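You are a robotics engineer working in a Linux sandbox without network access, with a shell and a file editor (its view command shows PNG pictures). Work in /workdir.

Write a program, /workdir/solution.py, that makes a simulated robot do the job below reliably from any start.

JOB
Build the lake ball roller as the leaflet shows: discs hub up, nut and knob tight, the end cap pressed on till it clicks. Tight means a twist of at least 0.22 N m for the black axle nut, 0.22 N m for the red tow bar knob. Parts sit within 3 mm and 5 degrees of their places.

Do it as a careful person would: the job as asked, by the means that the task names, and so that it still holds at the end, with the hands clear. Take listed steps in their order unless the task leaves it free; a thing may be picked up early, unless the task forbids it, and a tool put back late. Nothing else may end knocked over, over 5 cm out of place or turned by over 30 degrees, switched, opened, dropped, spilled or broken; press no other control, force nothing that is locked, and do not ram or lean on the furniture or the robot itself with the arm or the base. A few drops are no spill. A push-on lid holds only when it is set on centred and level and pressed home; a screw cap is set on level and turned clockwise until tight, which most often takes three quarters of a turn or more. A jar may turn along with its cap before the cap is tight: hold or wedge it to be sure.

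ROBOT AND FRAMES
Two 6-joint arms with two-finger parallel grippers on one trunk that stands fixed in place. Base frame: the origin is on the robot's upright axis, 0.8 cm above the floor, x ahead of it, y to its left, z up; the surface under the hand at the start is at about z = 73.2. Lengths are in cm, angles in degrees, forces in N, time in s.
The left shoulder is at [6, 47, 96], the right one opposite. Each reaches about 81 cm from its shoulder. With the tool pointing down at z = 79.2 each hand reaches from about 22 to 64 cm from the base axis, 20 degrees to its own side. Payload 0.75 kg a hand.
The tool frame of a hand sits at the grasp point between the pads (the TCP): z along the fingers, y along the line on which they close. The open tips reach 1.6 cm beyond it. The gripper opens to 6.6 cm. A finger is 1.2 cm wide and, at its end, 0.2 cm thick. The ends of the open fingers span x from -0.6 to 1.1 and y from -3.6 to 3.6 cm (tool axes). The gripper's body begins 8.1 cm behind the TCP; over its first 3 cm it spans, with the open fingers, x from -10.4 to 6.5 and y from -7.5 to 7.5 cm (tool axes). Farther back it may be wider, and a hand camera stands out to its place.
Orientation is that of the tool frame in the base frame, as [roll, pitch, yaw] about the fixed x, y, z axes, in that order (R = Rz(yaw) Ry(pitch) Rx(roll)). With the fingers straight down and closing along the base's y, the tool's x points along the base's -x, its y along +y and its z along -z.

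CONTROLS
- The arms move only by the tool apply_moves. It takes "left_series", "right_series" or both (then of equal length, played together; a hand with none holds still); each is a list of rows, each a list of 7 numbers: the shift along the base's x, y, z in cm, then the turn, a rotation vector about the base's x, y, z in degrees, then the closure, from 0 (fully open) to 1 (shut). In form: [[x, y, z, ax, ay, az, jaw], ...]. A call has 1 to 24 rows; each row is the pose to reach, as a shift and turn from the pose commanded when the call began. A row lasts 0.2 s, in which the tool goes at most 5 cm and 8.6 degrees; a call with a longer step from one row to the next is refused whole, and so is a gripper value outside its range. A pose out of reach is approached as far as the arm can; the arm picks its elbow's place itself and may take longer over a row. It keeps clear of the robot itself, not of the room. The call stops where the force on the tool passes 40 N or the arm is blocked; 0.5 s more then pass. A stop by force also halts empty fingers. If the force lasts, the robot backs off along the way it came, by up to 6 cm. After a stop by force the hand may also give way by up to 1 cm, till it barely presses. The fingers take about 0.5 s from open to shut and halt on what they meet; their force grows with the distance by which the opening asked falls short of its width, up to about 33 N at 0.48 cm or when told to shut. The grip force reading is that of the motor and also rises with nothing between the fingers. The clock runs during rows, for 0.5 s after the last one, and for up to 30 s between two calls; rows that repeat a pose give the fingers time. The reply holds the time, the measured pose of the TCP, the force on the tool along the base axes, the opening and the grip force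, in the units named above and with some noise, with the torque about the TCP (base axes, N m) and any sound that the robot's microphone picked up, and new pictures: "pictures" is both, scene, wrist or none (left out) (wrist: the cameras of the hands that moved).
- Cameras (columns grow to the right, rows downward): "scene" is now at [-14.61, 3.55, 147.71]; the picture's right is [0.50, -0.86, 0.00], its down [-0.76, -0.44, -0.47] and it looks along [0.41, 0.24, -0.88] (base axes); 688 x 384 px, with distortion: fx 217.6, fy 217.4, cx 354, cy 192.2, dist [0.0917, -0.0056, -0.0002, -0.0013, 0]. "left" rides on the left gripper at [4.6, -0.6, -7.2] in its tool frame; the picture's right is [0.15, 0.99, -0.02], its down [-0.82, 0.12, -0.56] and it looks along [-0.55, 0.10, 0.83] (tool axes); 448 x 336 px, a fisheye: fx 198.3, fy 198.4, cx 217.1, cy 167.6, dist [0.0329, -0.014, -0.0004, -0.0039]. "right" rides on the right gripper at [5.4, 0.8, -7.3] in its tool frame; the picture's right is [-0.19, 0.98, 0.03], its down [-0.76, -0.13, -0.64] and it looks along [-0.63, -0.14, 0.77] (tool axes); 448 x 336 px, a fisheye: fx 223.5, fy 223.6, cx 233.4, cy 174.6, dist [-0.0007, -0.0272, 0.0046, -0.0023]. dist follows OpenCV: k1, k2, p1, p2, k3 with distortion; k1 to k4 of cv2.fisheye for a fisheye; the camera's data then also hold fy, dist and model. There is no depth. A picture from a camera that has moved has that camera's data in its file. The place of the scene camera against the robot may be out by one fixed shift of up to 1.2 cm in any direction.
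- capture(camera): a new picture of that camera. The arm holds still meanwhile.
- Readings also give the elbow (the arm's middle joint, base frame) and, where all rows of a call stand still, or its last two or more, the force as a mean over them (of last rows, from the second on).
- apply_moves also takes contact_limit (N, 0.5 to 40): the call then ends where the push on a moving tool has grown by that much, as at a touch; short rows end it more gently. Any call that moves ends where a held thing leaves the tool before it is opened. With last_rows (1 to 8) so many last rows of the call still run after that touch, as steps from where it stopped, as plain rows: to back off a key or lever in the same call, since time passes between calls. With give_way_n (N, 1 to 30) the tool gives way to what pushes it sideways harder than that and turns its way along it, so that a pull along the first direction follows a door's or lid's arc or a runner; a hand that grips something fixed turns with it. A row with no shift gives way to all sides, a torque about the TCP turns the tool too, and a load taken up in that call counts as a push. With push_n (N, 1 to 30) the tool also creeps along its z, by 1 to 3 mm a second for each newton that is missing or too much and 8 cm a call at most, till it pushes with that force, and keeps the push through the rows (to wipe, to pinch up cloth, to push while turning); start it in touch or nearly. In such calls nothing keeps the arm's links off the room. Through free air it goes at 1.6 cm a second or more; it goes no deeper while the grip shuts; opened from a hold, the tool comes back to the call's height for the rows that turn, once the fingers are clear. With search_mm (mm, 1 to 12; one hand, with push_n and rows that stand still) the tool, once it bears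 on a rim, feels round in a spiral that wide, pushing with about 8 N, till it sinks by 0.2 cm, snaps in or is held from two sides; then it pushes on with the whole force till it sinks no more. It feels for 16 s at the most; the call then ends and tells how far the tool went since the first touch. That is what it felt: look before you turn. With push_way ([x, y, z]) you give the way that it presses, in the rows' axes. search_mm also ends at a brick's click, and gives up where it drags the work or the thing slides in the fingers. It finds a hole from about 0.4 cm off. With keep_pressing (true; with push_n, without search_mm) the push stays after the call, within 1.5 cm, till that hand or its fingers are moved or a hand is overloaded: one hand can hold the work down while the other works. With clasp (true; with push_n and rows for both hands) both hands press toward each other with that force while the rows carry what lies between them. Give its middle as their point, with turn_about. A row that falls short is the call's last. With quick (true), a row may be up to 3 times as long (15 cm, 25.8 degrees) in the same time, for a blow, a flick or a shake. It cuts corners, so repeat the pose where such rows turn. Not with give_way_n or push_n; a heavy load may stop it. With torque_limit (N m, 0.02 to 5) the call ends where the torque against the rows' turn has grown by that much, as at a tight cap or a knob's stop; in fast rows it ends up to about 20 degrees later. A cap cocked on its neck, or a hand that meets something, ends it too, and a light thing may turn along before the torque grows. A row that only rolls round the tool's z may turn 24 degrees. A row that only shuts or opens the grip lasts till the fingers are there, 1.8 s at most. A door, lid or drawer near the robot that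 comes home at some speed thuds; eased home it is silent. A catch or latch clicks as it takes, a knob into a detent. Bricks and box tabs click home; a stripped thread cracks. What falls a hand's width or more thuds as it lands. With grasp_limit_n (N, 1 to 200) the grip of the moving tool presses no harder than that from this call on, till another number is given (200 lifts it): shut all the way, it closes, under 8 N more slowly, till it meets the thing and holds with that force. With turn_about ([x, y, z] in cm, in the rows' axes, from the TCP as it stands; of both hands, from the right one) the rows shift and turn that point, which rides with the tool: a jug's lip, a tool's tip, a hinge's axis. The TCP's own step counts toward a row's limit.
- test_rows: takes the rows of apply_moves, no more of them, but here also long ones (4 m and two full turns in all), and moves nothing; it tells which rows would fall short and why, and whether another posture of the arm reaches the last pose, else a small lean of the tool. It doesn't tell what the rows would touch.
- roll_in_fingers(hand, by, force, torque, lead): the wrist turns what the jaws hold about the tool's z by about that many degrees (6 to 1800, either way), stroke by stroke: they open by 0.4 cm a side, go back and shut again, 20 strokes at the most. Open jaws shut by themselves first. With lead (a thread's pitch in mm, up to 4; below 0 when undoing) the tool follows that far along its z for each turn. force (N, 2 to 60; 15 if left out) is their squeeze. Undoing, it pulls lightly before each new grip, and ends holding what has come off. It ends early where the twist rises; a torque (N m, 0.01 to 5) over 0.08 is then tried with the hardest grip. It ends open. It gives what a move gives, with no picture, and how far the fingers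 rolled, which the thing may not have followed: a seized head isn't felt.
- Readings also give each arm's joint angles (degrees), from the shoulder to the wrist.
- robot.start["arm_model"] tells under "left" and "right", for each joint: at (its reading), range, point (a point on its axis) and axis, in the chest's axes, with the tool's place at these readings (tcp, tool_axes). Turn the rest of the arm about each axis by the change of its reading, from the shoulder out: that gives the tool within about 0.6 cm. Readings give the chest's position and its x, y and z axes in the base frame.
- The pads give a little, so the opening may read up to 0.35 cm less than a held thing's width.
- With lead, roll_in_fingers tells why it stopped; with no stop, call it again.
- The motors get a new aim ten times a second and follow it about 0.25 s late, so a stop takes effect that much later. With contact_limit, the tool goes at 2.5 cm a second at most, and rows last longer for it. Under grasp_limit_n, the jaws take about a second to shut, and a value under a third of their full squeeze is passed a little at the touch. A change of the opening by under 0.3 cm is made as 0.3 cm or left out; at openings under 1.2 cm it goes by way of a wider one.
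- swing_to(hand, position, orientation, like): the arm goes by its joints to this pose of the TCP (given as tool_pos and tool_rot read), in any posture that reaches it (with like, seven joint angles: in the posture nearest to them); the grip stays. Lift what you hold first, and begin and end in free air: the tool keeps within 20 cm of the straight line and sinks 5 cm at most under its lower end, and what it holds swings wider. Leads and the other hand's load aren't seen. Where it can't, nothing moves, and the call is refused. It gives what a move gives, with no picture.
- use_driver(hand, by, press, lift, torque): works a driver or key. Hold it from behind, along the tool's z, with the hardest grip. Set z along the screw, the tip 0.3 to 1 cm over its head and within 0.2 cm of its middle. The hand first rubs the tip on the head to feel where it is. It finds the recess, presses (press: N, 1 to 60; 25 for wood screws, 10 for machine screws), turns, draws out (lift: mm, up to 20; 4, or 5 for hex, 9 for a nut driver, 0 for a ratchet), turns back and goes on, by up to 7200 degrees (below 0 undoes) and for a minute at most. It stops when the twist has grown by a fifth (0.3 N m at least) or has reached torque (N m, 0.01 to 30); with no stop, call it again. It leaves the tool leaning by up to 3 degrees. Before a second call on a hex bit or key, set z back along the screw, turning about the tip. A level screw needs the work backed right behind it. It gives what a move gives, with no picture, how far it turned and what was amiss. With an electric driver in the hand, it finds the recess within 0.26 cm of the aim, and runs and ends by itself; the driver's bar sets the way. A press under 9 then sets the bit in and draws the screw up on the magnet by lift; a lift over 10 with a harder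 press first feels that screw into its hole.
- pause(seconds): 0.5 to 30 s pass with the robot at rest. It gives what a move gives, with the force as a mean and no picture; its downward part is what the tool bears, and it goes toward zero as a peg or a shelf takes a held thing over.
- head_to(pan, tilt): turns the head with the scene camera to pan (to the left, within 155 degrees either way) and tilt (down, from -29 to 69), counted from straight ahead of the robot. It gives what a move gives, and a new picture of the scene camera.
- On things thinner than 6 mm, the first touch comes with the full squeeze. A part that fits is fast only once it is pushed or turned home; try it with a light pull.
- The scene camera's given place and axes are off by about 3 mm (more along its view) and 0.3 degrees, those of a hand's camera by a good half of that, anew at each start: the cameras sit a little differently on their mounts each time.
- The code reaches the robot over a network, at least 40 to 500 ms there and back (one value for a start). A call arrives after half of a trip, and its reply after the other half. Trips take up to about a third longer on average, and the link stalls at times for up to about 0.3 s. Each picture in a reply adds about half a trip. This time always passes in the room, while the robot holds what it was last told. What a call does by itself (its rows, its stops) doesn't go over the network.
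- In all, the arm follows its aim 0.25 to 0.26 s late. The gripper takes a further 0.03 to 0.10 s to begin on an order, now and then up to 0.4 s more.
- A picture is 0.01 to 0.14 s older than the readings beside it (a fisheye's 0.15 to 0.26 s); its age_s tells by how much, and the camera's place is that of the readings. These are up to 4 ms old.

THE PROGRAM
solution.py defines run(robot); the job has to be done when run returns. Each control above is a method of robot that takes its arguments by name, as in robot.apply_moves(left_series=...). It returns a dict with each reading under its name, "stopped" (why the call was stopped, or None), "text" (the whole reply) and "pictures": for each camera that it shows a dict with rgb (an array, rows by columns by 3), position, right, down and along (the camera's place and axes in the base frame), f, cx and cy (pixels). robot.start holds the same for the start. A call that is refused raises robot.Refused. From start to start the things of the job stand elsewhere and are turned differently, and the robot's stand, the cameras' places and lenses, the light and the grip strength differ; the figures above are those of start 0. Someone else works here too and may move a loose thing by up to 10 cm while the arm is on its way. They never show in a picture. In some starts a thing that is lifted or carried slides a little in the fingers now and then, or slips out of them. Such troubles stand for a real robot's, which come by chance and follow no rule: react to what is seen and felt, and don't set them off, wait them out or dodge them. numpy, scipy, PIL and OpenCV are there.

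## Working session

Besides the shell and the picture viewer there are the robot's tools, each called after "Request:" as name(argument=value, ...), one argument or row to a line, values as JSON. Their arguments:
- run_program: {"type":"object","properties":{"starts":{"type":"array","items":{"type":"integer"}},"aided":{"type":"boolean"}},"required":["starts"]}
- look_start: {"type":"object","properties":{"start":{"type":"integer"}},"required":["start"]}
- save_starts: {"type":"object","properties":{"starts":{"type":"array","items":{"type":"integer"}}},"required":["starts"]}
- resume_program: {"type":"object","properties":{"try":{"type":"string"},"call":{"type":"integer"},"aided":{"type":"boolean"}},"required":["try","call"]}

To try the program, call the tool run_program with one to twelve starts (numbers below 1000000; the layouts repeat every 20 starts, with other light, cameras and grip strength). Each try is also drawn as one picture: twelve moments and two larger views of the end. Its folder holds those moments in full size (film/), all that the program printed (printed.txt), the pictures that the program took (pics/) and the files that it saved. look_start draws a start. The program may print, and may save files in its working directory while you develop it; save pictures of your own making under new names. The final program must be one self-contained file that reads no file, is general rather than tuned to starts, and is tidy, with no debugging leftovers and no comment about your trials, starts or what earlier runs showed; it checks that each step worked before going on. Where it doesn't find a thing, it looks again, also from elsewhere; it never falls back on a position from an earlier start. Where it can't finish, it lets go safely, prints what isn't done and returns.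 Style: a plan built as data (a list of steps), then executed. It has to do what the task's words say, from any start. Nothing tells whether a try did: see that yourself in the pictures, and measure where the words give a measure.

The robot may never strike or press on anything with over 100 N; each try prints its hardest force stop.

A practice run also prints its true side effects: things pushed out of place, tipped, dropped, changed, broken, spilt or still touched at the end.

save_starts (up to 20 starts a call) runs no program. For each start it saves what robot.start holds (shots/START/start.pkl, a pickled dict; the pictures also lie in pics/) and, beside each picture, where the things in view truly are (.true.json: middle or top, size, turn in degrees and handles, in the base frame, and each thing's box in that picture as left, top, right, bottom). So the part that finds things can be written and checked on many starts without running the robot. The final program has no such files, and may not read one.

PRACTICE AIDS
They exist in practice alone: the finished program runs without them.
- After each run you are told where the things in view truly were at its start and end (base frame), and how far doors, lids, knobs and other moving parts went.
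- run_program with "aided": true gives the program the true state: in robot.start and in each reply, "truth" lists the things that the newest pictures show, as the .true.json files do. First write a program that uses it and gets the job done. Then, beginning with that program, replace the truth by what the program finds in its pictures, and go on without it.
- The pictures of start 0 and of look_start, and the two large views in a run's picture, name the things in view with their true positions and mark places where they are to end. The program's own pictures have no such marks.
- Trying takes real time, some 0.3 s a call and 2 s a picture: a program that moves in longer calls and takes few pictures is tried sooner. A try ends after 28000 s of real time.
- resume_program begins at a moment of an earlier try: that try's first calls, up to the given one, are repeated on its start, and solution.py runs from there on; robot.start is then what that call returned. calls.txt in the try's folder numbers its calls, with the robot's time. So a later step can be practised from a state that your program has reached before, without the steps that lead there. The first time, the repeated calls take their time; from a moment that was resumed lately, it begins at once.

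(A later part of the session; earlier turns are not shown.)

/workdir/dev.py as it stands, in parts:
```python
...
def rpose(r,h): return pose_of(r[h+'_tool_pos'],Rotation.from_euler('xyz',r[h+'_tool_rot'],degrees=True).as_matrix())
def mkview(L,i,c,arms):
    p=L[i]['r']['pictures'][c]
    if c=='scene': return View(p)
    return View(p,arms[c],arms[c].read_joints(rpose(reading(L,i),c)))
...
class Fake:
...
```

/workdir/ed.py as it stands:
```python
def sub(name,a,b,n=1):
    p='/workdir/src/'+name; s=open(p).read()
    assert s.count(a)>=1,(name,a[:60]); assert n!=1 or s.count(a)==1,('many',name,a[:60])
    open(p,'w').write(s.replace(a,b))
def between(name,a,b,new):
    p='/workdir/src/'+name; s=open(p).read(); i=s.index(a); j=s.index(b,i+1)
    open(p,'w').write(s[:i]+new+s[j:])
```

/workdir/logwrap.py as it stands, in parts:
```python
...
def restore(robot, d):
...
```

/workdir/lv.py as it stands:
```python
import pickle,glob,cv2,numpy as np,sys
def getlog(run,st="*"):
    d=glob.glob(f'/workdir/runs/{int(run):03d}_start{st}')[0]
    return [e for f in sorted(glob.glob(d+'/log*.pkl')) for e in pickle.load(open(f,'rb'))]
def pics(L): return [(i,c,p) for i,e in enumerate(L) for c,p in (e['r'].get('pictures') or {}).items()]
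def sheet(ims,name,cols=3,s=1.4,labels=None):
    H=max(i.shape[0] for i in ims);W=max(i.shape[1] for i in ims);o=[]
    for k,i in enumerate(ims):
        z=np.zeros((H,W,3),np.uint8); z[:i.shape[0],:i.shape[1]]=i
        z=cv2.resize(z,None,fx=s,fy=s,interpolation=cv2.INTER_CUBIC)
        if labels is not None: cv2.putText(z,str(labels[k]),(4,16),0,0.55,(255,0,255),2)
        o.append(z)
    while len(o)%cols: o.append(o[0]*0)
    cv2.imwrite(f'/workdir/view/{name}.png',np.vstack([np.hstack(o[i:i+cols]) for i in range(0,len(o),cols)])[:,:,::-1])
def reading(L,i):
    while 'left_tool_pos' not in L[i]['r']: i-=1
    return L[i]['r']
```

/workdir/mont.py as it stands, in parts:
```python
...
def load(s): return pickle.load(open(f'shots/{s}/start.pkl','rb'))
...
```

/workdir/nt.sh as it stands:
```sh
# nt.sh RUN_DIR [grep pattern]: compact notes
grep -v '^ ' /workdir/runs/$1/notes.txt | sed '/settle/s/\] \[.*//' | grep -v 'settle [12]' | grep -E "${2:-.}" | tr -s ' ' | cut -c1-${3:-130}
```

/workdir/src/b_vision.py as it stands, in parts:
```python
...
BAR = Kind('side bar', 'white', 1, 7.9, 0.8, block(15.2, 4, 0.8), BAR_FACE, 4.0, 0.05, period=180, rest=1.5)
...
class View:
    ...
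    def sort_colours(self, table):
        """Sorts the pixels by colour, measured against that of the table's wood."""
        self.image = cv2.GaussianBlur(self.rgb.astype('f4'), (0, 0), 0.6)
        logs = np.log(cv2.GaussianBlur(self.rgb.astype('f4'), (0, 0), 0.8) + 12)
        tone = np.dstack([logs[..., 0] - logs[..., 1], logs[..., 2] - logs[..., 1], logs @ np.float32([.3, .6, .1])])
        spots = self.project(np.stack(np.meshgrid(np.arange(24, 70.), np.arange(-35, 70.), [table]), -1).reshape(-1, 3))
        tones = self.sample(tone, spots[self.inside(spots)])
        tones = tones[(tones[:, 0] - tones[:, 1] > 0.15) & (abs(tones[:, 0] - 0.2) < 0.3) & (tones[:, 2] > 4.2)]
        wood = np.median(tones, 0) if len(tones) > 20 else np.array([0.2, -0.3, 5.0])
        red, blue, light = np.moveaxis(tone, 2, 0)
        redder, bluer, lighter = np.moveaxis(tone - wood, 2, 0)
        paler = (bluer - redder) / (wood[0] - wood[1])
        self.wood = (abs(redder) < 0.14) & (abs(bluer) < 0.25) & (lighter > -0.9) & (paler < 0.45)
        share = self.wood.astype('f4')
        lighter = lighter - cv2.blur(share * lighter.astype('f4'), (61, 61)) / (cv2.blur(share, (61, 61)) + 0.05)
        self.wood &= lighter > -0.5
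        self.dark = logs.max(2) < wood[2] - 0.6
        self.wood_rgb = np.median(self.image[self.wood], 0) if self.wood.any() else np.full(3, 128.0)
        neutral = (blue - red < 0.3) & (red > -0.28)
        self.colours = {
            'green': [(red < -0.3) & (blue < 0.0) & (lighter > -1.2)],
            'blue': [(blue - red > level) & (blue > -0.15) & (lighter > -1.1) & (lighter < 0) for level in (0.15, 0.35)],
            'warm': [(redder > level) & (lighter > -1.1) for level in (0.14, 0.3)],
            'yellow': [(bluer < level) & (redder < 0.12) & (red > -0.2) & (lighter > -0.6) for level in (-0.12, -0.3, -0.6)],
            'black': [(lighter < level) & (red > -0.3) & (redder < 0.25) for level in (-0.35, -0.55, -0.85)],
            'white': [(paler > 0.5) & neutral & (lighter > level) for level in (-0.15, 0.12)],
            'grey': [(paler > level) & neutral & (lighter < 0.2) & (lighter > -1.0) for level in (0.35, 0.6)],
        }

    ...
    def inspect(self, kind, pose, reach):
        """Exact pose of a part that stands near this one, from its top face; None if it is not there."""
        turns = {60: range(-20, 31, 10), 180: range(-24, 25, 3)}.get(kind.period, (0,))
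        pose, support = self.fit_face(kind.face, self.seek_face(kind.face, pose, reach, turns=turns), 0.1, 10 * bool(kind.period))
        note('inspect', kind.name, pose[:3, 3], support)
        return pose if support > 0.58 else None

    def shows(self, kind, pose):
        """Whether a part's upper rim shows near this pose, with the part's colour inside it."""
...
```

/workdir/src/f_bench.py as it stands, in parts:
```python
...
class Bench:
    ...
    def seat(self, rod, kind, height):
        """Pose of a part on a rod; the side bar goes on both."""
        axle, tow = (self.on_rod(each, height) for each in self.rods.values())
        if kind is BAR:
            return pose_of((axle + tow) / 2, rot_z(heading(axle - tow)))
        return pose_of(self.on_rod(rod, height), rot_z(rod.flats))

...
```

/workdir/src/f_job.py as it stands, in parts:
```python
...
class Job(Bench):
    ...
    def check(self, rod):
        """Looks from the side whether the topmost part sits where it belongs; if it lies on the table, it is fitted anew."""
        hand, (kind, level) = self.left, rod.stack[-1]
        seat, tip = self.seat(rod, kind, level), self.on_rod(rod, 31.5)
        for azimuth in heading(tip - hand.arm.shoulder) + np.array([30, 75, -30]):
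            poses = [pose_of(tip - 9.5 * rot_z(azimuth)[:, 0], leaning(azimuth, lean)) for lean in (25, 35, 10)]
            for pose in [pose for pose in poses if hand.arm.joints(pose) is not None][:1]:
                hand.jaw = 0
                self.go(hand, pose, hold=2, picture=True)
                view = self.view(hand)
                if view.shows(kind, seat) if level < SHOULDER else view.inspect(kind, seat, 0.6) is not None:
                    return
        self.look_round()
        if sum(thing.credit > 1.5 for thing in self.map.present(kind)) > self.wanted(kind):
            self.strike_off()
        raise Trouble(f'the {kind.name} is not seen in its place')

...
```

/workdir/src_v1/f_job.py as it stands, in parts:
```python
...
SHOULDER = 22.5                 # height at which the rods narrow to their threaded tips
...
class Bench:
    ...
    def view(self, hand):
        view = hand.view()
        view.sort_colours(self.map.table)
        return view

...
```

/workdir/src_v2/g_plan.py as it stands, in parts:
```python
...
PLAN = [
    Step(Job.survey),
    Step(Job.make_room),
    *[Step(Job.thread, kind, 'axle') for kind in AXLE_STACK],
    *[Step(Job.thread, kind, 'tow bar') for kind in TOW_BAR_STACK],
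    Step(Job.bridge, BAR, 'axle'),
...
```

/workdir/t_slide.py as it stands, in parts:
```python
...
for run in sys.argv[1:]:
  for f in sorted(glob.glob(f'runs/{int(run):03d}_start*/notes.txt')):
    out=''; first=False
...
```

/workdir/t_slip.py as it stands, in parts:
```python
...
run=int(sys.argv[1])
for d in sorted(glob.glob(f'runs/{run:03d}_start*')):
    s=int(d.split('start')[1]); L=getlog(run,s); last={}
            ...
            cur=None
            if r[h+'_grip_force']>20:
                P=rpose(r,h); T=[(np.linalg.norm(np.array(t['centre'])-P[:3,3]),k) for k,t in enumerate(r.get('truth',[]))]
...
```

Request:
run_program(
  starts=[45,59,60,43,61,62,64,66,67,68,69,70],
  aided=true,
)

```text
start 45: the program ran to its end; ended at 1338 s after 455 calls; force stops 0; side effects: none; picture: runs/023_start45/film.png
truly, at the start (base frame, cm): white bush middle [37.5, 19.5, 74.0], turned -57.0 degrees; orange disc middle [68.9, -16.0, 74.2], turned -96.0 degrees; black spacer middle [27.0, 30.1, 74.7], turned -64.0 degrees; green disc middle [37.5, 28.3, 74.2], turned -83.0 degrees; black spacer middle [30.5, -9.6, 74.7], turned -123.0 degrees; green disc middle [46.1, 45.5, 74.2], turned 65.0 degrees; black spacer middle [46.2, -30.5, 74.7], turned -90.0 degrees; green disc middle [32.5, 46.0, 74.2], turned 112.0 degrees; black spacer middle [45.4, -5.2, 74.7], turned 28.0 degrees; orange disc middle [57.9, 19.9, 74.2], turned -171.0 degrees; white bush middle [63.1, 3.8, 74.0], turned 2.0 degrees; grey sleeve middle [50.9, -30.6, 79.2], turned -55.0 degrees; yellow rope bobbin middle [42.3, -8.7, 74.6], turned 32.0 degrees; grey sleeve middle [54.2, -34.3, 79.2], turned -139.0 degrees; side bar middle [29.2, 14.2, 75.4], turned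 -88.0 degrees; black axle nut middle [34.2, -37.8, 74.4], turned 95.0 degrees
truly, at the end (base frame, cm): white bush middle [48.9, 12.6, 95.0], turned 29.0 degrees; orange disc middle [49.0, 12.6, 93.5], turned -77.0 degrees; green disc middle [49.0, 12.7, 80.5], turned 178.0 degrees; green disc middle [49.0, 12.6, 84.9], turned -29.0 degrees; black spacer middle [49.0, 12.7, 87.0], turned -177.0 degrees; green disc middle [49.0, 12.6, 89.2], turned 0.0 degrees; black spacer middle [48.9, 12.7, 91.4], turned 145.0 degrees; orange disc middle [48.9, 12.7, 76.2], turned 149.0 degrees; grey sleeve middle [31.3, -4.3, 78.2], turned 143.0 degrees; yellow rope bobbin middle [42.3, -8.7, 74.6], turned 32.0 degrees; grey sleeve middle [54.3, -34.3, 79.2], turned -139.0 degrees; side bar middle [29.2, 14.2, 75.4], turned -88.0 degrees; black axle nut middle [34.2, -37.8, 74.4], turned 95.0 degrees; red tow bar knob middle [41.3, -3.8, 74.4], turned 17.0 degrees; blue end cap middle [39.4, -18.6, 74.2], turned 155.0 degrees
thread grey sleeve (tow bar): the grey sleeve jams
thread grey sleeve (tow bar): the grey sleeve jams
thread grey sleeve (tow bar): the grey sleeve jams
thread grey sleeve (tow bar): the grey sleeve jams
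Stopped because the grey sleeve jams. Not done: thread grey sleeve (tow bar); thread yellow bobbin (tow bar)

start 59: the program ran to its end; ended at 2493 s after 847 calls; force stops 0; side effects: none; picture: runs/023_start59/film.png
truly, at the start (base frame, cm): white bush middle [60.9, -31.5, 74.2], turned 51.0 degrees; orange disc middle [37.0, 33.6, 74.4], turned -156.0 degrees; black spacer middle [45.7, -25.5, 74.9], turned 132.0 degrees; green disc middle [56.2, 61.3, 74.4], turned -62.0 degrees; black spacer middle [35.9, 0.0, 74.9], turned -146.0 degrees; green disc middle [52.5, 41.4, 74.4], turned 16.0 degrees; black spacer middle [66.3, 11.1, 74.9], turned -179.0 degrees; green disc middle [37.1, 64.7, 74.4], turned 7.0 degrees; black spacer middle [46.0, 2.1, 74.9], turned -158.0 degrees; orange disc middle [62.6, 26.1, 74.4], turned -146.0 degrees; white bush middle [38.6, -9.1, 74.2], turned 109.0 degrees; grey sleeve middle [63.4, -19.2, 79.4], turned -153.0 degrees; yellow rope bobbin middle [46.5, -16.3, 74.8], turned -138.0 degrees; grey sleeve middle [64.8, -22.1, 79.4], turned 119.0 degrees; side bar middle [35.6, 18.9, 75.6], turned 107.0 degrees; black axle nut middle [47.7, -4.8, 74.6], turned -102.0 degrees
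truly, at the end (base frame, cm): orange disc middle [54.7, 22.6, 93.7], turned -52.0 degrees; green disc middle [54.6, 22.6, 85.1], turned -134.0 degrees; green disc middle [54.6, 22.6, 80.7], turned -44.0 degrees; green disc middle [54.6, 22.6, 89.4], turned -111.0 degrees; orange disc middle [54.6, 22.6, 76.4], turned 11.0 degrees; grey sleeve middle [55.1, 13.4, 91.2], turned 12.0 degrees; yellow rope bobbin middle [55.2, 13.4, 85.2], turned -29.0 degrees; grey sleeve middle [55.2, 13.5, 79.2], turned -116.0 degrees; side bar middle [54.9, 18.1, 96.5], turned -87.0 degrees; black axle nut middle [54.6, 22.6, 97.9], turned -82.0 degrees; red tow bar knob middle [55.2, 13.5, 97.9], turned 163.0 degrees; blue end cap middle [54.6, 22.6, 100.0], turned -108.0 degrees
thread orange disc (axle): the orange disc slipped out of the fingers
The roller is built.

start 60: the program ran to its end; ended at 1874 s after 661 calls; force stops 0; side effects: none; picture: runs/023_start60/film.png
truly, at the start (base frame, cm): white bush middle [32.1, 7.5, 73.8], turned -108.0 degrees; orange disc middle [60.6, 11.9, 74.0], turned -178.0 degrees; black spacer middle [46.5, 15.7, 74.5], turned 45.0 degrees; green disc middle [42.6, 46.4, 74.0], turned 113.0 degrees; black spacer middle [32.2, -23.7, 74.5], turned -16.0 degrees; green disc middle [67.6, 66.0, 74.0], turned -74.0 degrees; black spacer middle [47.9, 28.0, 74.5], turned -131.0 degrees; green disc middle [47.9, 66.4, 74.0], turned 120.0 degrees; black spacer middle [60.9, -7.1, 74.5], turned 88.0 degrees; orange disc middle [59.9, 49.7, 74.0], turned -176.0 degrees; white bush middle [41.2, -8.2, 73.8], turned -14.0 degrees; grey sleeve middle [48.2, -1.9, 79.0], turned -124.0 degrees; yellow rope bobbin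 middle [40.3, -13.4, 74.4], turned -43.0 degrees; grey sleeve middle [47.2, -7.4, 79.0], turned 139.0 degrees; side bar middle [38.9, 19.6, 75.2], turned -66.0 degrees; black axle nut middle [32.1, 2.7, 74.2], turned 33.0 degrees
truly, at the end (base frame, cm): orange disc middle [54.5, 29.5, 93.3], turned 172.0 degrees; black spacer middle [54.6, 29.6, 82.5], turned 24.0 degrees; green disc middle [54.4, 29.6, 80.3], turned 35.0 degrees; green disc middle [54.5, 29.7, 89.0], turned -56.0 degrees; green disc middle [54.5, 29.6, 84.6], turned 39.0 degrees; orange disc middle [54.4, 29.6, 76.0], turned 97.0 degrees; grey sleeve middle [53.5, 20.4, 78.8], turned 9.0 degrees; yellow rope bobbin middle [53.5, 20.4, 84.8], turned 49.0 degrees; grey sleeve middle [53.5, 20.5, 90.7], turned -171.0 degrees; side bar middle [54.0, 25.0, 96.1], turned 84.0 degrees; black axle nut middle [54.5, 29.6, 97.5], turned 171.0 degrees; red tow bar knob middle [53.4, 20.5, 97.5], turned 47.0 degrees; blue end cap middle [54.5, 29.6, 99.6], turned 144.0 degrees
The roller is built.

start 43: the program ran to its end; ended at 1925 s after 662 calls; force stops 0; side effects: none; picture: runs/023_start43/film.png
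truly, at the start (base frame, cm): white bush middle [33.4, -25.9, 75.2], turned -152.0 degrees; orange disc middle [56.5, 62.3, 75.5], turned 131.0 degrees; black spacer middle [30.1, 30.2, 76.0], turned -143.0 degrees; green disc middle [60.4, 47.1, 75.5], turned 172.0 degrees; black spacer middle [25.1, -13.5, 76.0], turned 160.0 degrees; green disc middle [66.9, 18.2, 75.5], turned 79.0 degrees; black spacer middle [25.6, -1.3, 76.0], turned -80.0 degrees; green disc middle [42.8, 69.9, 75.5], turned -88.0 degrees; black spacer middle [29.5, -22.8, 76.0], turned -22.0 degrees; orange disc middle [42.0, 50.0, 75.5], turned -10.0 degrees; white bush middle [46.2, 7.4, 75.2], turned 104.0 degrees; grey sleeve middle [39.3, -3.8, 80.4], turned -89.0 degrees; yellow rope bobbin middle [46.7, -8.7, 75.8], turned -42.0 degrees; grey sleeve middle [39.0, -7.5, 80.4], turned 27.0 degrees; side bar middle [36.2, 31.0, 76.6], turned 80.0 degrees; black axle nut middle [56.6, 18.5, 75.7], turned 140.0 degrees
truly, at the end (base frame, cm): orange disc middle [49.0, 32.1, 77.5], turned 79.0 degrees; green disc middle [49.1, 32.1, 90.5], turned -131.0 degrees; green disc middle [49.2, 32.1, 81.8], turned 67.0 degrees; green disc middle [49.2, 32.1, 86.1], turned 168.0 degrees; orange disc middle [49.1, 32.1, 94.8], turned -168.0 degrees; grey sleeve middle [48.4, 22.9, 80.2], turned 50.0 degrees; yellow rope bobbin middle [48.4, 22.9, 86.2], turned 131.0 degrees; grey sleeve middle [48.3, 22.9, 92.2], turned 109.0 degrees; side bar middle [48.8, 27.6, 97.5], turned -94.0 degrees; black axle nut middle [49.1, 32.1, 99.0], turned 168.0 degrees; red tow bar knob middle [48.4, 22.9, 99.0], turned -69.0 degrees; blue end cap middle [49.1, 32.1, 101.1], turned -72.0 degrees
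screw on black axle nut (axle): the black axle nut jams
The roller is built.

start 61: the program ran to its end; ended at 759 s after 193 calls; force stops 0; side effects: none; picture: runs/023_start61/film.png
truly, at the start (base frame, cm): white bush middle [38.5, 7.5, 74.2], turned 26.0 degrees; orange disc middle [40.6, 56.4, 74.4], turned -177.0 degrees; black spacer middle [34.7, -7.2, 74.9], turned 73.0 degrees; green disc middle [29.9, 35.2, 74.4], turned 31.0 degrees; black spacer middle [27.3, -4.9, 74.9], turned 151.0 degrees; green disc middle [51.1, 33.1, 74.4], turned -165.0 degrees; black spacer middle [61.3, -19.7, 74.9], turned 171.0 degrees; green disc middle [54.9, 8.2, 74.4], turned 21.0 degrees; black spacer middle [29.5, 22.2, 74.9], turned 93.0 degrees; orange disc middle [22.7, 54.8, 74.4], turned 177.0 degrees; white bush middle [36.5, 16.4, 74.2], turned -54.0 degrees; grey sleeve middle [42.3, -15.5, 79.4], turned 58.0 degrees; yellow rope bobbin middle [53.8, -4.4, 74.8], turned 149.0 degrees; grey sleeve middle [43.2, -19.0, 79.4], turned -13.0 degrees; side bar middle [25.8, 11.2, 75.6], turned 101.0 degrees; black axle nut middle [33.1, -14.6, 74.6], turned -156.0 degrees
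truly, at the end (base frame, cm): white bush middle [38.5, 7.5, 74.2], turned 26.0 degrees; orange disc middle [42.0, 20.7, 76.4], turned 65.0 degrees; black spacer middle [34.7, -7.2, 74.9], turned 73.0 degrees; green disc middle [29.9, 35.2, 74.4], turned 31.0 degrees; black spacer middle [27.3, -4.9, 74.9], turned 151.0 degrees; green disc middle [51.1, 33.1, 74.4], turned -165.0 degrees; black spacer middle [61.3, -19.7, 74.9], turned 171.0 degrees; green disc middle [40.9, 42.3, 74.4], turned -11.0 degrees; black spacer middle [42.0, 20.8, 78.6], turned -156.0 degrees; orange disc middle [22.7, 54.8, 74.4], turned 177.0 degrees; grey sleeve middle [42.3, -15.5, 79.4], turned 58.0 degrees; yellow rope bobbin middle [53.8, -4.4, 74.8], turned 149.0 degrees; grey sleeve middle [43.2, -19.0, 79.4], turned -13.0 degrees; side bar middle [25.8, 11.2, 75.6], turned 101.0 degrees; black axle nut middle [33.1, -14.6, 74.6], turned -156.0 degrees; red tow bar knob middle [32.3, -30.0, 74.6], turned 172.0 degrees
thread black spacer (axle): the black spacer is not seen in its place
thread black spacer (axle): the black spacer is not seen in its place
thread black spacer (axle): the black spacer is not seen in its place
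thread black spacer (axle): the black spacer is not seen in its place
Stopped because the black spacer is not seen in its place. Not done: thread black spacer (axle); thread green disc (axle)

start 62: the program ran to its end; ended at 1557 s after 503 calls; force stops 0; side effects: none; picture: runs/023_start62/film.png
truly, at the start (base frame, cm): white bush middle [45.3, 0.3, 74.7], turned 167.0 degrees; orange disc middle [29.6, 38.1, 74.9], turned -175.0 degrees; black spacer middle [52.7, -14.6, 75.4], turned -157.0 degrees; green disc middle [45.6, 55.9, 74.9], turned -26.0 degrees; black spacer middle [46.5, -8.5, 75.4], turned 117.0 degrees; green disc middle [52.9, 12.2, 74.9], turned 180.0 degrees; black spacer middle [56.2, -0.4, 75.4], turned 118.0 degrees; green disc middle [27.7, 62.3, 74.9], turned -47.0 degrees; black spacer middle [31.1, 25.6, 75.4], turned 61.0 degrees; orange disc middle [47.8, 40.1, 74.9], turned -29.0 degrees; white bush middle [33.1, 12.9, 74.7], turned -27.0 degrees; grey sleeve middle [33.3, -13.8, 79.9], turned -70.0 degrees; yellow rope bobbin middle [35.9, -31.6, 75.3], turned 179.0 degrees; grey sleeve middle [33.1, -18.4, 79.9], turned 95.0 degrees; side bar middle [27.3, 16.3, 76.1], turned 111.0 degrees; black axle nut middle [23.3, 0.4, 75.1], turned 156.0 degrees
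truly, at the end (base frame, cm): orange disc middle [43.4, 24.3, 94.3], turned -7.0 degrees; green disc middle [43.4, 24.3, 85.6], turned -98.0 degrees; green disc middle [43.3, 24.2, 81.3], turned 76.0 degrees; green disc middle [43.3, 24.3, 89.9], turned -164.0 degrees; orange disc middle [43.3, 24.3, 76.9], turned -72.0 degrees; grey sleeve middle [43.3, 15.0, 79.7], turned 10.0 degrees; yellow rope bobbin middle [43.3, 15.0, 85.7], turned 0.0 degrees; grey sleeve middle [43.3, 15.0, 91.7], turned 133.0 degrees; side bar middle [43.3, 19.7, 97.0], turned -90.0 degrees; black axle nut middle [23.3, 0.4, 75.1], turned 156.0 degrees; red tow bar knob middle [43.4, 15.1, 99.2], turned 49.0 degrees; blue end cap middle [32.4, 22.1, 74.9], turned -160.0 degrees
screw on red tow bar knob (tow bar): the red tow bar knob is not seen in its place
screw on red tow bar knob (tow bar): the red tow bar knob is not seen in its place
screw on red tow bar knob (tow bar): the red tow bar knob is not seen in its place
screw on red tow bar knob (tow bar): the red tow bar knob is not seen in its place
Stopped because the red tow bar knob is not seen in its place. Not done: screw on red tow bar knob (tow bar); screw on black axle nut (axle)

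start 64: the program ran to its end; ended at 828 s after 267 calls; force stops 0; side effects: none; picture: runs/023_start64/film.png
truly, at the start (base frame, cm): white bush middle [41.8, -27.6, 74.9], turned -149.0 degrees; orange disc middle [51.3, 67.9, 75.1], turned 13.0 degrees; black spacer middle [55.0, -12.7, 75.6], turned 82.0 degrees; green disc middle [69.2, 61.6, 75.1], turned -103.0 degrees; black spacer middle [51.5, 31.5, 75.6], turned -93.0 degrees; green disc middle [54.8, 41.6, 75.1], turned 171.0 degrees; black spacer middle [57.6, 2.4, 75.6], turned -9.0 degrees; green disc middle [71.0, -17.4, 75.1], turned -55.0 degrees; black spacer middle [39.4, 9.8, 75.6], turned 118.0 degrees; orange disc middle [70.7, 37.5, 75.1], turned 159.0 degrees; white bush middle [51.3, 14.0, 74.9], turned 14.0 degrees; grey sleeve middle [48.9, -2.7, 80.1], turned 160.0 degrees; yellow rope bobbin middle [40.3, -7.4, 75.5], turned 136.0 degrees; grey sleeve middle [46.6, -10.1, 80.1], turned -47.0 degrees; side bar middle [44.5, 26.3, 76.3], turned 82.0 degrees; black axle nut middle [51.8, -32.4, 75.3], turned -162.0 degrees
truly, at the end (base frame, cm): white bush middle [60.7, 24.0, 95.9], turned -108.0 degrees; orange disc middle [60.5, 24.0, 77.1], turned -71.0 degrees; green disc middle [60.6, 23.9, 81.4], turned -152.0 degrees; black spacer middle [60.6, 24.0, 83.6], turned 34.0 degrees; green disc middle [60.6, 23.9, 85.8], turned -72.0 degrees; black spacer middle [60.5, 23.9, 87.9], turned 19.0 degrees; green disc middle [60.6, 23.9, 90.1], turned -102.0 degrees; orange disc middle [60.7, 24.0, 94.4], turned -154.0 degrees; grey sleeve middle [48.9, -2.7, 80.1], turned 160.0 degrees; yellow rope bobbin middle [40.3, -7.4, 75.5], turned 136.0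 degrees; grey sleeve middle [46.6, -10.1, 80.1], turned -47.0 degrees; side bar middle [44.5, 26.3, 76.3], turned 82.0 degrees; black axle nut middle [51.8, -32.4, 75.3], turned -162.0 degrees; red tow bar knob middle [41.6, -18.1, 75.3], turned 41.0 degrees; blue end cap middle [36.1, -10.7, 75.1], turned 31.0 degrees
thread grey sleeve (tow bar): the tow bar is out of reach
thread grey sleeve (tow bar): the tow bar is out of reach
thread grey sleeve (tow bar): the tow bar is out of reach
thread grey sleeve (tow bar): the tow bar is out of reach
Stopped because the tow bar is out of reach. Not done: thread grey sleeve (tow bar); thread yellow bobbin (tow bar)

start 66: the program ran to its end; ended at 1719 s after 573 calls; force stops 0; side effects: none; picture: runs/023_start66/film.png
truly, at the start (base frame, cm): white bush middle [31.7, -3.6, 75.3], turned 70.0 degrees; orange disc middle [46.4, 64.1, 75.5], turned -36.0 degrees; black spacer middle [38.4, 22.6, 76.0], turned 130.0 degrees; green disc middle [29.8, 44.2, 75.5], turned 100.0 degrees; black spacer middle [30.0, -12.6, 76.0], turned 119.0 degrees; green disc middle [55.3, 15.8, 75.5], turned -154.0 degrees; black spacer middle [23.4, 17.3, 76.0], turned 0.0 degrees; green disc middle [24.5, 69.1, 75.5], turned -9.0 degrees; black spacer middle [59.0, -5.5, 76.0], turned -155.0 degrees; orange disc middle [54.7, 30.7, 75.5], turned -7.0 degrees; white bush middle [38.1, 11.9, 75.3], turned 177.0 degrees; grey sleeve middle [46.9, -2.3, 80.5], turned 12.0 degrees; yellow rope bobbin middle [31.8, 2.3, 75.9], turned 56.0 degrees; grey sleeve middle [44.7, -9.7, 80.5], turned -144.0 degrees; side bar middle [30.3, 27.7, 76.7], turned 89.0 degrees; black axle nut middle [30.9, -18.6, 75.7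], turned 110.0 degrees
truly, at the end (base frame, cm): orange disc middle [41.9, 32.5, 94.8], turned 0.0 degrees; green disc middle [41.8, 32.5, 81.8], turned -76.0 degrees; green disc middle [41.8, 32.6, 86.2], turned -168.0 degrees; green disc middle [41.9, 32.6, 90.5], turned -156.0 degrees; orange disc middle [41.8, 32.5, 77.5], turned 79.0 degrees; grey sleeve middle [42.7, 23.3, 80.3], turned 76.0 degrees; yellow rope bobbin middle [42.6, 23.3, 86.3], turned -89.0 degrees; grey sleeve middle [42.5, 23.3, 92.3], turned -18.0 degrees; side bar middle [42.3, 27.9, 97.6], turned -85.0 degrees; black axle nut middle [41.8, 32.5, 99.0], turned -9.0 degrees; red tow bar knob middle [42.6, 23.4, 99.0], turned 174.0 degrees; blue end cap middle [41.8, 32.5, 101.1], turned 23.0 degrees
The roller is built.

start 67: the program ran to its end; ended at 2146 s after 725 calls; force stops 0; side effects: none; picture: runs/023_start67/film.png
truly, at the start (base frame, cm): white bush middle [29.8, 7.5, 75.1], turned 20.0 degrees; orange disc middle [55.0, 74.3, 75.4], turned -85.0 degrees; black spacer middle [65.7, -6.8, 75.9], turned 68.0 degrees; green disc middle [51.7, 57.3, 75.4], turned -173.0 degrees; black spacer middle [37.1, -1.3, 75.9], turned -2.0 degrees; green disc middle [52.9, 14.1, 75.4], turned 21.0 degrees; black spacer middle [25.5, 17.4, 75.9], turned 103.0 degrees; green disc middle [37.0, 78.8, 75.4], turned -92.0 degrees; black spacer middle [55.8, 28.9, 75.9], turned 85.0 degrees; orange disc middle [36.5, 58.1, 75.4], turned 3.0 degrees; white bush middle [36.9, -6.8, 75.1], turned -100.0 degrees; grey sleeve middle [44.6, -0.1, 80.3], turned 13.0 degrees; yellow rope bobbin middle [33.5, 21.7, 75.7], turned 95.0 degrees; grey sleeve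 middle [45.8, -5.8, 80.3], turned 171.0 degrees; side bar middle [30.4, 38.6, 76.5], turned -147.0 degrees; black axle nut middle [27.2, -14.3, 75.6], turned -145.0 degrees
truly, at the end (base frame, cm): orange disc middle [48.0, 38.8, 94.7], turned -142.0 degrees; green disc middle [47.9, 38.8, 90.3], turned 70.0 degrees; green disc middle [47.9, 38.7, 86.0], turned -24.0 degrees; green disc middle [47.9, 38.7, 81.7], turned 175.0 degrees; black spacer middle [48.0, 38.7, 79.5], turned 34.0 degrees; orange disc middle [47.9, 38.8, 77.4], turned -101.0 degrees; grey sleeve middle [47.4, 29.5, 92.1], turned 13.0 degrees; yellow rope bobbin middle [47.3, 29.6, 86.1], turned 79.0 degrees; grey sleeve middle [47.3, 29.5, 80.1], turned -95.0 degrees; side bar middle [47.7, 34.1, 97.4], turned -94.0 degrees; black axle nut middle [47.9, 38.7, 98.9], turned 1.0 degrees; red tow bar knob middle [47.3, 29.6, 98.9], turned 60.0 degrees; blue end cap middle [47.9, 38.7, 100.9], turned 130.0 degrees; bar rest middle [29.2, 39.3, 75.3], turned -112.0 degrees
thread grey sleeve (tow bar): the grey sleeve does not go on
screw on black axle nut (axle): the black axle nut is not seen in its place
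screw on black axle nut (axle): the black axle nut is not seen in its place
screw on black axle nut (axle): the black axle nut is not seen in its place
The roller is built.

start 68: the program ran to its end; ended at 1953 s after 565 calls; force stops 0; side effects: none; picture: runs/023_start68/film.png
truly, at the start (base frame, cm): white bush middle [33.8, 3.3, 73.9], turned -75.0 degrees; orange disc middle [41.1, 61.4, 74.1], turned -37.0 degrees; black spacer middle [45.8, -10.9, 74.6], turned 14.0 degrees; green disc middle [54.9, 27.3, 74.1], turned -152.0 degrees; black spacer middle [35.9, 12.5, 74.6], turned 136.0 degrees; green disc middle [56.3, -8.7, 74.1], turned -172.0 degrees; black spacer middle [24.7, -10.8, 74.6], turned 90.0 degrees; green disc middle [25.1, 54.5, 74.1], turned 6.0 degrees; black spacer middle [37.7, -0.8, 74.6], turned -160.0 degrees; orange disc middle [27.4, 42.2, 74.1], turned -71.0 degrees; white bush middle [52.1, -23.1, 73.9], turned -146.0 degrees; grey sleeve middle [42.2, -16.1, 79.1], turned 128.0 degrees; yellow rope bobbin middle [47.4, -24.6, 74.5], turned -149.0 degrees; grey sleeve middle [41.0, -19.8, 79.1], turned 2.0 degrees; side bar middle [27.3, 20.8, 75.3], turned 145.0 degrees; black axle nut middle [36.1, 22.2, 74.3], turned -89.0 degrees
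truly, at the end (base frame, cm): orange disc middle [43.1, 24.8, 93.4], turned -123.0 degrees; green disc middle [43.2, 24.7, 84.7], turned -128.0 degrees; green disc middle [43.2, 24.8, 89.1], turned 116.0 degrees; green disc middle [43.2, 24.9, 80.4], turned -132.0 degrees; black spacer middle [43.2, 24.8, 82.6], turned -165.0 degrees; orange disc middle [43.2, 24.8, 76.1], turned 175.0 degrees; grey sleeve middle [43.5, 15.6, 78.9], turned -115.0 degrees; yellow rope bobbin middle [43.5, 15.6, 84.9], turned 22.0 degrees; grey sleeve middle [43.6, 15.6, 90.8], turned 168.0 degrees; side bar middle [43.4, 20.3, 96.2], turned -87.0 degrees; black axle nut middle [36.1, 22.2, 74.3], turned -89.0 degrees; red tow bar knob middle [55.2, 15.0, 74.8], turned 71.0 degrees; blue end cap middle [24.7, -19.4, 74.1], turned -144.0 degrees
make room: the red tow bar knob slipped out of the fingers
thread yellow bobbin (tow bar): the yellow bobbin has shifted in the fingers
screw on red tow bar knob (tow bar): the left arm was stopped: left hand out of reach, approached as far as the arm can
screw on red tow bar knob (tow bar): the left arm was stopped: left hand out of reach, approached as far as the arm can
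screw on red tow bar knob (tow bar): the left arm was stopped: left hand out of reach, approached as far as the arm can
screw on red tow bar knob (tow bar): the red tow bar knob cannot be picked up
Stopped because the red tow bar knob cannot be picked up. Not done: screw on red tow bar knob (tow bar); screw on black axle nut (axle)

start 69: the program ran to its end; ended at 2157 s after 682 calls; force stops 0; side effects: none; picture: runs/023_start69/film.png
truly, at the start (base frame, cm): white bush middle [55.5, 19.1, 74.0], turned -59.0 degrees; orange disc middle [50.1, 67.3, 74.2], turned 94.0 degrees; black spacer middle [25.8, 9.0, 74.7], turned -96.0 degrees; green disc middle [62.1, 28.4, 74.2], turned -79.0 degrees; black spacer middle [30.0, -19.8, 74.7], turned 153.0 degrees; green disc middle [55.6, 5.9, 74.2], turned 58.0 degrees; black spacer middle [24.3, -16.9, 74.7], turned 54.0 degrees; green disc middle [47.5, 52.9, 74.2], turned 166.0 degrees; black spacer middle [60.2, -18.4, 74.7], turned 84.0 degrees; orange disc middle [34.4, 52.7, 74.2], turned -78.0 degrees; white bush middle [39.5, 34.4, 74.0], turned 74.0 degrees; grey sleeve middle [32.4, -4.4, 79.2], turned -64.0 degrees; yellow rope bobbin middle [38.2, 12.0, 74.6], turned -152.0 degrees; grey sleeve middle [30.7, -10.5, 79.2], turned 66.0 degrees; side bar middle [28.6, 34.9, 75.4], turned -87.0 degrees; black axle nut middle [30.3, 17.2, 74.4], turned 20.0 degrees
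truly, at the end (base frame, cm): orange disc middle [46.3, 30.4, 76.2], turned -9.0 degrees; green disc middle [46.4, 30.4, 80.5], turned 3.0 degrees; green disc middle [46.5, 30.5, 84.9], turned 68.0 degrees; green disc middle [46.4, 30.4, 89.2], turned -119.0 degrees; orange disc middle [46.3, 30.5, 93.5], turned -158.0 degrees; grey sleeve middle [46.1, 21.2, 79.0], turned 114.0 degrees; yellow rope bobbin middle [46.1, 21.3, 85.0], turned -92.0 degrees; grey sleeve middle [46.1, 21.3, 91.0], turned -144.0 degrees; side bar middle [46.2, 25.7, 96.3], turned 88.0 degrees; black axle nut middle [46.4, 30.4, 97.7], turned -68.0 degrees; red tow bar knob middle [46.1, 21.2, 97.7], turned 111.0 degrees; blue end cap middle [46.4, 30.4, 99.8], turned -8.0 degrees
thread orange disc (axle): the orange disc slipped out of the fingers
thread green disc (axle): the green disc slipped out of the fingers
The roller is built.

start 70: the program ran to its end; ended at 1762 s after 517 calls; force stops 0; side effects: none; picture: runs/023_start70/film.png
truly, at the start (base frame, cm): white bush middle [23.9, -4.8, 74.6], turned -1.0 degrees; orange disc middle [48.8, -4.9, 74.8], turned 110.0 degrees; black spacer middle [31.8, 18.4, 75.3], turned 40.0 degrees; green disc middle [56.1, 14.4, 74.8], turned 91.0 degrees; black spacer middle [54.7, -22.3, 75.3], turned 147.0 degrees; green disc middle [42.8, 37.3, 74.8], turned 13.0 degrees; black spacer middle [40.3, -1.8, 75.3], turned 172.0 degrees; green disc middle [30.7, 65.9, 74.8], turned 131.0 degrees; black spacer middle [66.5, -15.7, 75.3], turned 77.0 degrees; orange disc middle [24.1, 30.6, 74.8], turned -170.0 degrees; white bush middle [30.6, -0.8, 74.6], turned 20.0 degrees; grey sleeve middle [42.2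, -20.4, 79.8], turned -144.0 degrees; yellow rope bobbin middle [24.6, -25.2, 75.2], turned 8.0 degrees; grey sleeve middle [44.2, -23.0, 79.8], turned -23.0 degrees; side bar middle [25.1, 12.3, 76.0], turned -93.0 degrees; black axle nut middle [50.5, -15.2, 75.0], turned -120.0 degrees
truly, at the end (base frame, cm): orange disc middle [42.3, 18.4, 94.2], turned 134.0 degrees; black spacer middle [42.2, 18.3, 83.3], turned -56.0 degrees; green disc middle [42.3, 18.3, 85.5], turned -70.0 degrees; green disc middle [42.2, 18.2, 81.2], turned -42.0 degrees; green disc middle [42.3, 18.3, 89.8], turned 17.0 degrees; orange disc middle [42.3, 18.3, 76.8], turned -5.0 degrees; grey sleeve middle [43.0, 9.2, 91.6], turned 5.0 degrees; yellow rope bobbin middle [43.1, 9.1, 85.6], turned 121.0 degrees; grey sleeve middle [43.1, 9.0, 79.6], turned 122.0 degrees; side bar middle [42.7, 13.6, 96.9], turned -85.0 degrees; black axle nut middle [50.5, -15.2, 75.0], turned -120.0 degrees; red tow bar knob middle [43.1, 9.1, 99.1], turned -80.0 degrees; blue end cap middle [63.7, -8.7, 74.8], turned -111.0 degrees
screw on red tow bar knob (tow bar): the red tow bar knob is not seen in its place
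screw on red tow bar knob (tow bar): the red tow bar knob is not seen in its place
screw on red tow bar knob (tow bar): the red tow bar knob is not seen in its place
screw on red tow bar knob (tow bar): the red tow bar knob is not seen in its place
Stopped because the red tow bar knob is not seen in its place. Not done: screw on red tow bar knob (tow bar); screw on black axle nut (axle)
```

```bash
cd /workdir
sh nt.sh 023_start45 . 120 | grep -B9 -m1 TROUBLE; echo; sh nt.sh 023_start43 . 120 | grep -B7 -m1 TROUBLE; echo;  sh nt.sh 023_start61 . 120 | grep -B5 -m1 TROUBLE; echo; for s in 62 70; do sh nt.sh 023_start$s . 120 | grep -B6 -m1 TROUBLE; echo; done; for s in 59 68; do sh nt.sh 023_start$s . 120 | grep -B7 -m1 TROUBLE; echo; done; sh nt.sh 023_start69 . 120 | grep -B7 -m2 TROUBLE
```

```text
346 grip 1.83
346 inspect grey sleeve [31.16 -4.01 73.6 ] 0.85
347 approach [1509.03 300. 11.3 ]
348 regard [-0.02 0.04 -0.03] 0.95 -0.03
350 past 24.80 0 [ 0.11 0.08 -0.05] [ 14.5 -11.8 4.4]
351 regard [0.02 0.01 0.03] 0.94 -0.03
352 past 22.50 0 [-0.02 -0.08 0.28] [-2.6 2.6 1.9]
353 STOP stopped in row 14 (left hand): the force on the tool changed by as much as was asked; the commanded pose now li
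355 lower [ 0.28 -0.17 1.68] [-1.9 0.6 21.5 2.42 0.04 0.77]
355 TROUBLE the grey sleeve jams

499 settle 0 [ 0.06 0.03 -0.05
502 settle 3 [-0.07 0.01 -0. 
503 past 26.60 1 [ 0.22 -0.06 0.44] [ 3.4 -1.7 12.4]
504 regard [0. 0.04 0.01] 0.73 0.00
505 settle 0 [ 0. 0.09 -0.18
508 past 26.60 2 [0.11 0.06 0.31] [ 0. -1.4 13.7]
510 lower [0.11 0.11 0.94] [-10.5 3.4 19. 0.07 -0.04 0.14]
510 TROUBLE the black axle nut jams

96 lower [-0.03 -0.06 -0.05] [ 0. -0.4 3.3 0.13 0.12 0.11]
98 tip [-0.04 0. 0. ] 0.7400934
99 shows black spacer 0.89 0.34
100 shows black spacer 0.81 0.35
102 shows black spacer 0.86 0.36
121 TROUBLE the black spacer is not seen in its place

401 past 24.80 0 [ 0. -0.03 0.05] [ 1. -2.8 4. ]
402 lower [ 0.03 -0.09 0.19] [ 2.7 -4.8 5.3 0.21 0.14 0.06]
404 inspect red tow bar knob [42.91 15.17 97.86] 1.00
405 inspect red tow bar knob [42.52 15.33 97.93] 0.42
406 inspect red tow bar knob [42.54 14.98 97.95] 0.50
408 inspect red tow bar knob [42.82 15.65 97.94] 0.43
428 TROUBLE the red tow bar knob is not seen in its place

415 past 24.80 0 [0.03 0.04 0.05] [-1.4 -0.8 3.5]
416 lower [ 0.05 -0.02 0.19] [-6.9 4.6 9.1 -0.05 0.05 0. ]
418 inspect red tow bar knob [42.72 9.18 98.02] 1.00
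419 inspect red tow bar knob [42.31 9.37 98.05] 0.40
420 inspect red tow bar knob [42.33 9.01 98.06] 0.47
422 inspect red tow bar knob [42.7 9.65 98.07] 0.46
442 TROUBLE the red tow bar knob is not seen in its place

242 ===== thread orange disc (axle)
242 pick left orange disc [37.12 33.62] [ 17.39 198. 35. 3.34 0. ]
244 inspect orange disc [37.16 33.65 73.65] 1.00
245 down [0.21 0.04 0. ]
246 grip 3.06
246 inspect orange disc [37.39 33.31 73.7 ] 1.00
247 STOP stopped in row 7 (left hand): the held thing left the tool; the commanded pose is now the measured one
248 TROUBLE the orange disc slipped out of the fingers

44 put [30. -4. 73.31] [30.05 -4.02 73.34] [ 44.4 223.2 2.19]
46 pick left red tow bar knob [53.15 9.09] [227.48 395.81 28. 2.13 -6. ]
48 inspect red tow bar knob [53.18 9.03 73.2 ] 1.00
49 down [ 0.06 0.2 -0.03]
50 grip 3.04
50 inspect red tow bar knob [53.17 8.93 73.16] 0.94
51 STOP stopped in row 6 (left hand): the held thing left the tool; the commanded pose is now the measured one
52 TROUBLE the red tow bar knob slipped out of the fingers

62 ===== thread orange disc (axle)
62 pick left orange disc [34.32 52.56] [15.68 96. 35. 3.16 0. ]
64 inspect orange disc [34.31 52.56 73.3 ] 1.00
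65 down [ 0.1 -0.08 0.01]
66 grip 3.06
66 inspect orange disc [34.5 52.56 73.3 ] 0.95
67 STOP stopped in row 5 (left hand): the held thing left the tool; the commanded pose is now the measured one
68 TROUBLE the orange disc slipped out of the fingers
--
125 pick left green disc [47.36 52.93] [ 15.5 114. 35. 3.4 0. ]
126 inspect green disc [47.41 52.95 73.32] 1.00
127 down [ 0.3 -0.04 0.08]
128 settle 0 [ 0.2 -0.05 0.07
130 grip 3.06
130 inspect green disc [47.58 53.06 73.34] 0.93
131 STOP stopped in row 6 (left hand): the held thing left the tool; the commanded pose is now the measured one
132 TROUBLE the green disc slipped out of the fingers
```

```bash
cd /workdir && cat > t_grip.py <<'E'
from dev import *
rows=[]
for run in map(int,sys.argv[1:]):
  for d in sorted(glob.glob(f'runs/{run:03d}_start*')):
    s=int(d.split('start')[1]); L=getlog(run,s); N=[l.replace('[',' ').replace(']',' ').split() for l in open(d+'/notes.txt')]
    for w in N:
        if len(w)>1 and w[1]=='pick': hand=w[2]; kind=' '.join(w[3:-7]); lean=float(w[-3])
        if len(w)>1 and w[1]=='grip':
            i=int(w[0]); out=[]
            for j in (i,i+1):
                r=L[j]['r']; T=rpose(r,hand); ts=[t for t in r.get('truth',[]) if kind.split()[-1] in t['name']]
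                t=min(ts,key=lambda t:np.linalg.norm(t['centre']-T[:3,3])) if ts else None
                out.append((T,t and np.array(t['centre']),t and t['tilt'],r[hand+'_width'],r[hand+'_grip_force'],r['stopped']))
            rows.append((run,s,i,hand,kind,lean,out))
pickle.dump(rows,open('/tmp/grips.pkl','wb'))
E
python3 t_grip.py 22 23; cat > tmp_a.py <<'E'
from dev import *
import collections
R=pickle.load(open('/tmp/grips.pkl','rb')); C=collections.defaultdict(list)
for run,s,i,hand,kind,lean,o in R:
    if 'disc' in kind and hand=='left' and lean==35: C[run,s].append(f'{o[0][3]:.2f}'+('!' if o[1][5] else ''))
    if o[1][5]: print(run,s,i,kind,o[0][0][:3,3],o[0][1:5],'->',o[1][0][:3,3],o[1][1:5])
for k,v in C.items(): print(k,' '.join(v))
E
python3 tmp_a.py
```

```text
23 59 246 orange disc [37.98 33.68 75.56] (array([37.2, 33.3, 74.4]), 0, 3.06, 33.2) -> [37.66 33.86 81.58] (array([36.8, 33.8, 74.4]), 0, 0.0, 22.7)
23 68 50 red tow bar knob [52.88  8.99 75.65] (None, None, 3.04, 23.9) -> [52.86  8.91 81.15] (None, None, 0.0, 18.2)
23 69 66 orange disc [34.84 51.84 75.89] (array([34.6, 52.7, 74.2]), 0, 3.06, 33.1) -> [34.7  51.9  81.43] (array([34.2, 52.6, 74.2]), 0, 0.0, 25.6)
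23 69 130 green disc [48.06 52.36 75.81] (array([47.7, 53. , 74.2]), 0, 3.06, 33.1) -> [47.92 52.28 81.53] (array([47.3, 52.9, 74.2]), 0, 0.0, 24.1)
(22, 43) 2.89 2.86 3.07 2.96 3.09
(22, 45) 3.01 2.85 2.98 2.88 3.07
(22, 51) 2.99 2.91 2.91 2.89
(22, 52) 3.05 3.08 2.92 3.02 3.08
(22, 53) 2.96 3.10 2.90 3.10 2.99
(22, 54) 3.04 3.06 3.08 2.86 2.90
(22, 55) 3.04 2.91 3.06 2.87 3.04 3.06
(22, 56) 3.03 2.87 2.86 2.86 3.04
(22, 57) 2.90 2.88 2.94 3.02 3.05
(22, 58) 3.08 2.92 3.04 3.04 3.03
(22, 59) 2.86 3.03 3.08 3.08 2.89
(22, 60) 3.02 3.08 2.93 2.91 2.88 3.01
(23, 43) 2.87 3.06 2.86 3.07 3.09
(23, 45) 2.85 3.04 2.98 3.04 2.85
(23, 59) 2.86 3.03 3.08 3.08 2.87 3.06! 3.06
(23, 60) 3.02 3.08 2.93 2.95 3.01 2.90
(23, 61) 2.89 2.89
(23, 62) 2.90 2.97 3.04 2.90 3.04
(23, 64) 3.03 2.86 2.89 3.06 2.89
(23, 66) 0.00 2.88 3.08 3.09 3.05 3.07
(23, 67) 2.87 2.99 2.95 3.09 2.92
(23, 68) 2.93 3.08 3.10 3.10 2.91 3.06
(23, 69) 3.06! 2.86 3.06! 3.06 3.01 3.07 3.06
(23, 70) 3.07 3.08 3.07 2.92 2.91 3.08
```

```bash
cd /workdir && python3 - <<'E'
from ed import *
sub('b_vision.py',"        self.dark = logs.max(2) < wood[2] - 0.6\n","        self.dark = (logs.max(2) < wood[2] - 0.6) | ((lighter < -0.1) & (np.ptp(logs, axis=2) < 0.45) & (paler > 0.4))\n")
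sub('f_job.py',"if view.shows(kind, seat) if level < SHOULDER else view.inspect(kind, seat, 0.6) is not None:","if view.inspect(kind, seat, 0.6) is not None if kind is BAR else view.shows(kind, seat):")
E
cat > t_check.py <<'E'
import dev,collections
from dev import *
C=collections.defaultdict(list)
for run in map(int,sys.argv[1:]):
  for d in sorted(glob.glob(f'runs/{run:03d}_start*')):
    s=int(d.split('start')[1]); L=getlog(run,s); cps=sorted(int(f[-7:-4]) for f in glob.glob(d+'/state_*'))
    for k,cp in enumerate(cps):
        st=PLAN[k-1] if k else None
        if not st or not st.kind or 'left' not in (L[cp]['r'].get('pictures') or {}): continue
        job=restore(Fake(L[0]['r']),pickle.load(open(f'{d}/state_{cp:03d}.pkl','rb'))); rod=job.rods[st.rod]
        v=mkview(L,cp,'left',{'left':job.left.arm}); v.sort_colours(job.map.table); kind,level=rod.stack[-1]
        dev.note=lambda *a: C[kind.name].append((a[-2] if a[0]=='shows' else a[-1],a[-1],s,cp))
        v.inspect(kind,job.seat(rod,kind,level),0.6) if kind is BAR else v.shows(kind,job.seat(rod,kind,level))
        nx=PLAN[k]
        if nx.kind and nx.rod==st.rod and nx.kind is not BAR:
            dev.note=lambda *a: C['NOT '+nx.kind.name].append((a[-2],a[-1],s,cp)); v.shows(nx.kind,job.seat(rod,nx.kind,rod.level))
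for k,v in sorted(C.items()):
    a=np.array(v); sl=slice(-4,None) if k.startswith('NOT') else slice(0,4); print(k,len(a),'support',np.sort(a[:,0])[sl],'share',np.sort(a[:,1])[sl])
E
python3 t_check.py 22 23; for f in runs/02[23]_start*/notes.txt; do awk '/=====/{if(t)printf "%s ",t; t=0} / turn /{t=$3-$5/360} END{}' $f; done; echo
```

```text
NOT black spacer 93 support [0.81 0.83 0.83 0.89] share [0.49 0.78 0.9  0.92]
NOT blue end cap 15 support [0.61 0.64 0.67 0.72] share [0.51 0.55 0.59 0.61]
NOT green disc 69 support [0.61 0.64 0.64 0.67] share [0.94 0.94 0.94 0.97]
NOT grey sleeve 19 support [0.64 0.64 0.67 0.69] share [0.48 0.49 0.49 0.51]
NOT orange disc 45 support [0.58 0.58 0.58 0.64] share [0.94 0.94 1.   1.  ]
NOT white bush 21 support [0.67 0.67 0.69 0.69] share [0.15 0.17 0.98 0.98]
NOT yellow bobbin 19 support [0.5  0.53 0.58 0.61] share [0.19 0.19 0.2  0.96]
black axle nut 14 support [0.65 0.65 0.69 0.74] share [0.84 0.87 0.88 0.97]
black spacer 90 support [0.56 0.58 0.58 0.61] share [0.51 0.52 0.53 0.53]
blue end cap 15 support [0.81 0.86 0.92 0.92] share [0.81 0.86 0.87 0.98]
green disc 69 support [0.78 0.78 0.81 0.81] share [0.92 0.92 0.92 0.92]
grey sleeve 38 support [0.42 0.47 0.53 0.53] share [0.23 0.62 0.64 0.71]
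orange disc 45 support [0.72 0.78 0.78 0.86] share [0.92 0.92 0.94 0.94]
red tow bar knob 15 support [0.65 0.68 0.69 0.72] share [1. 1. 1. 1.]
side bar 18 support [0.73 0.77 0.77 0.78] share [0.73 0.77 0.77 0.78]
white bush 44 support [0.58 0.61 0.61 0.64] share [0.83 0.85 0.87 0.88]
yellow bobbin 19 support [0.53 0.58 0.64 0.64] share [0.69 0.81 0.86 0.89]
6.02778 6.07411 6.05506 6.06053 6.02778 6.062 6.02778 6.06453 6.02778 6.06397 6.02778 6.06786 6.02778 6.07133 6.02778 6.06928 6.02778 6.06217 6.02764 6.07467 6.06208 6.07272 6.04722 6.06419 6.02778 6.06686 6.04167 6.06547 6.03514 6.06194 
```

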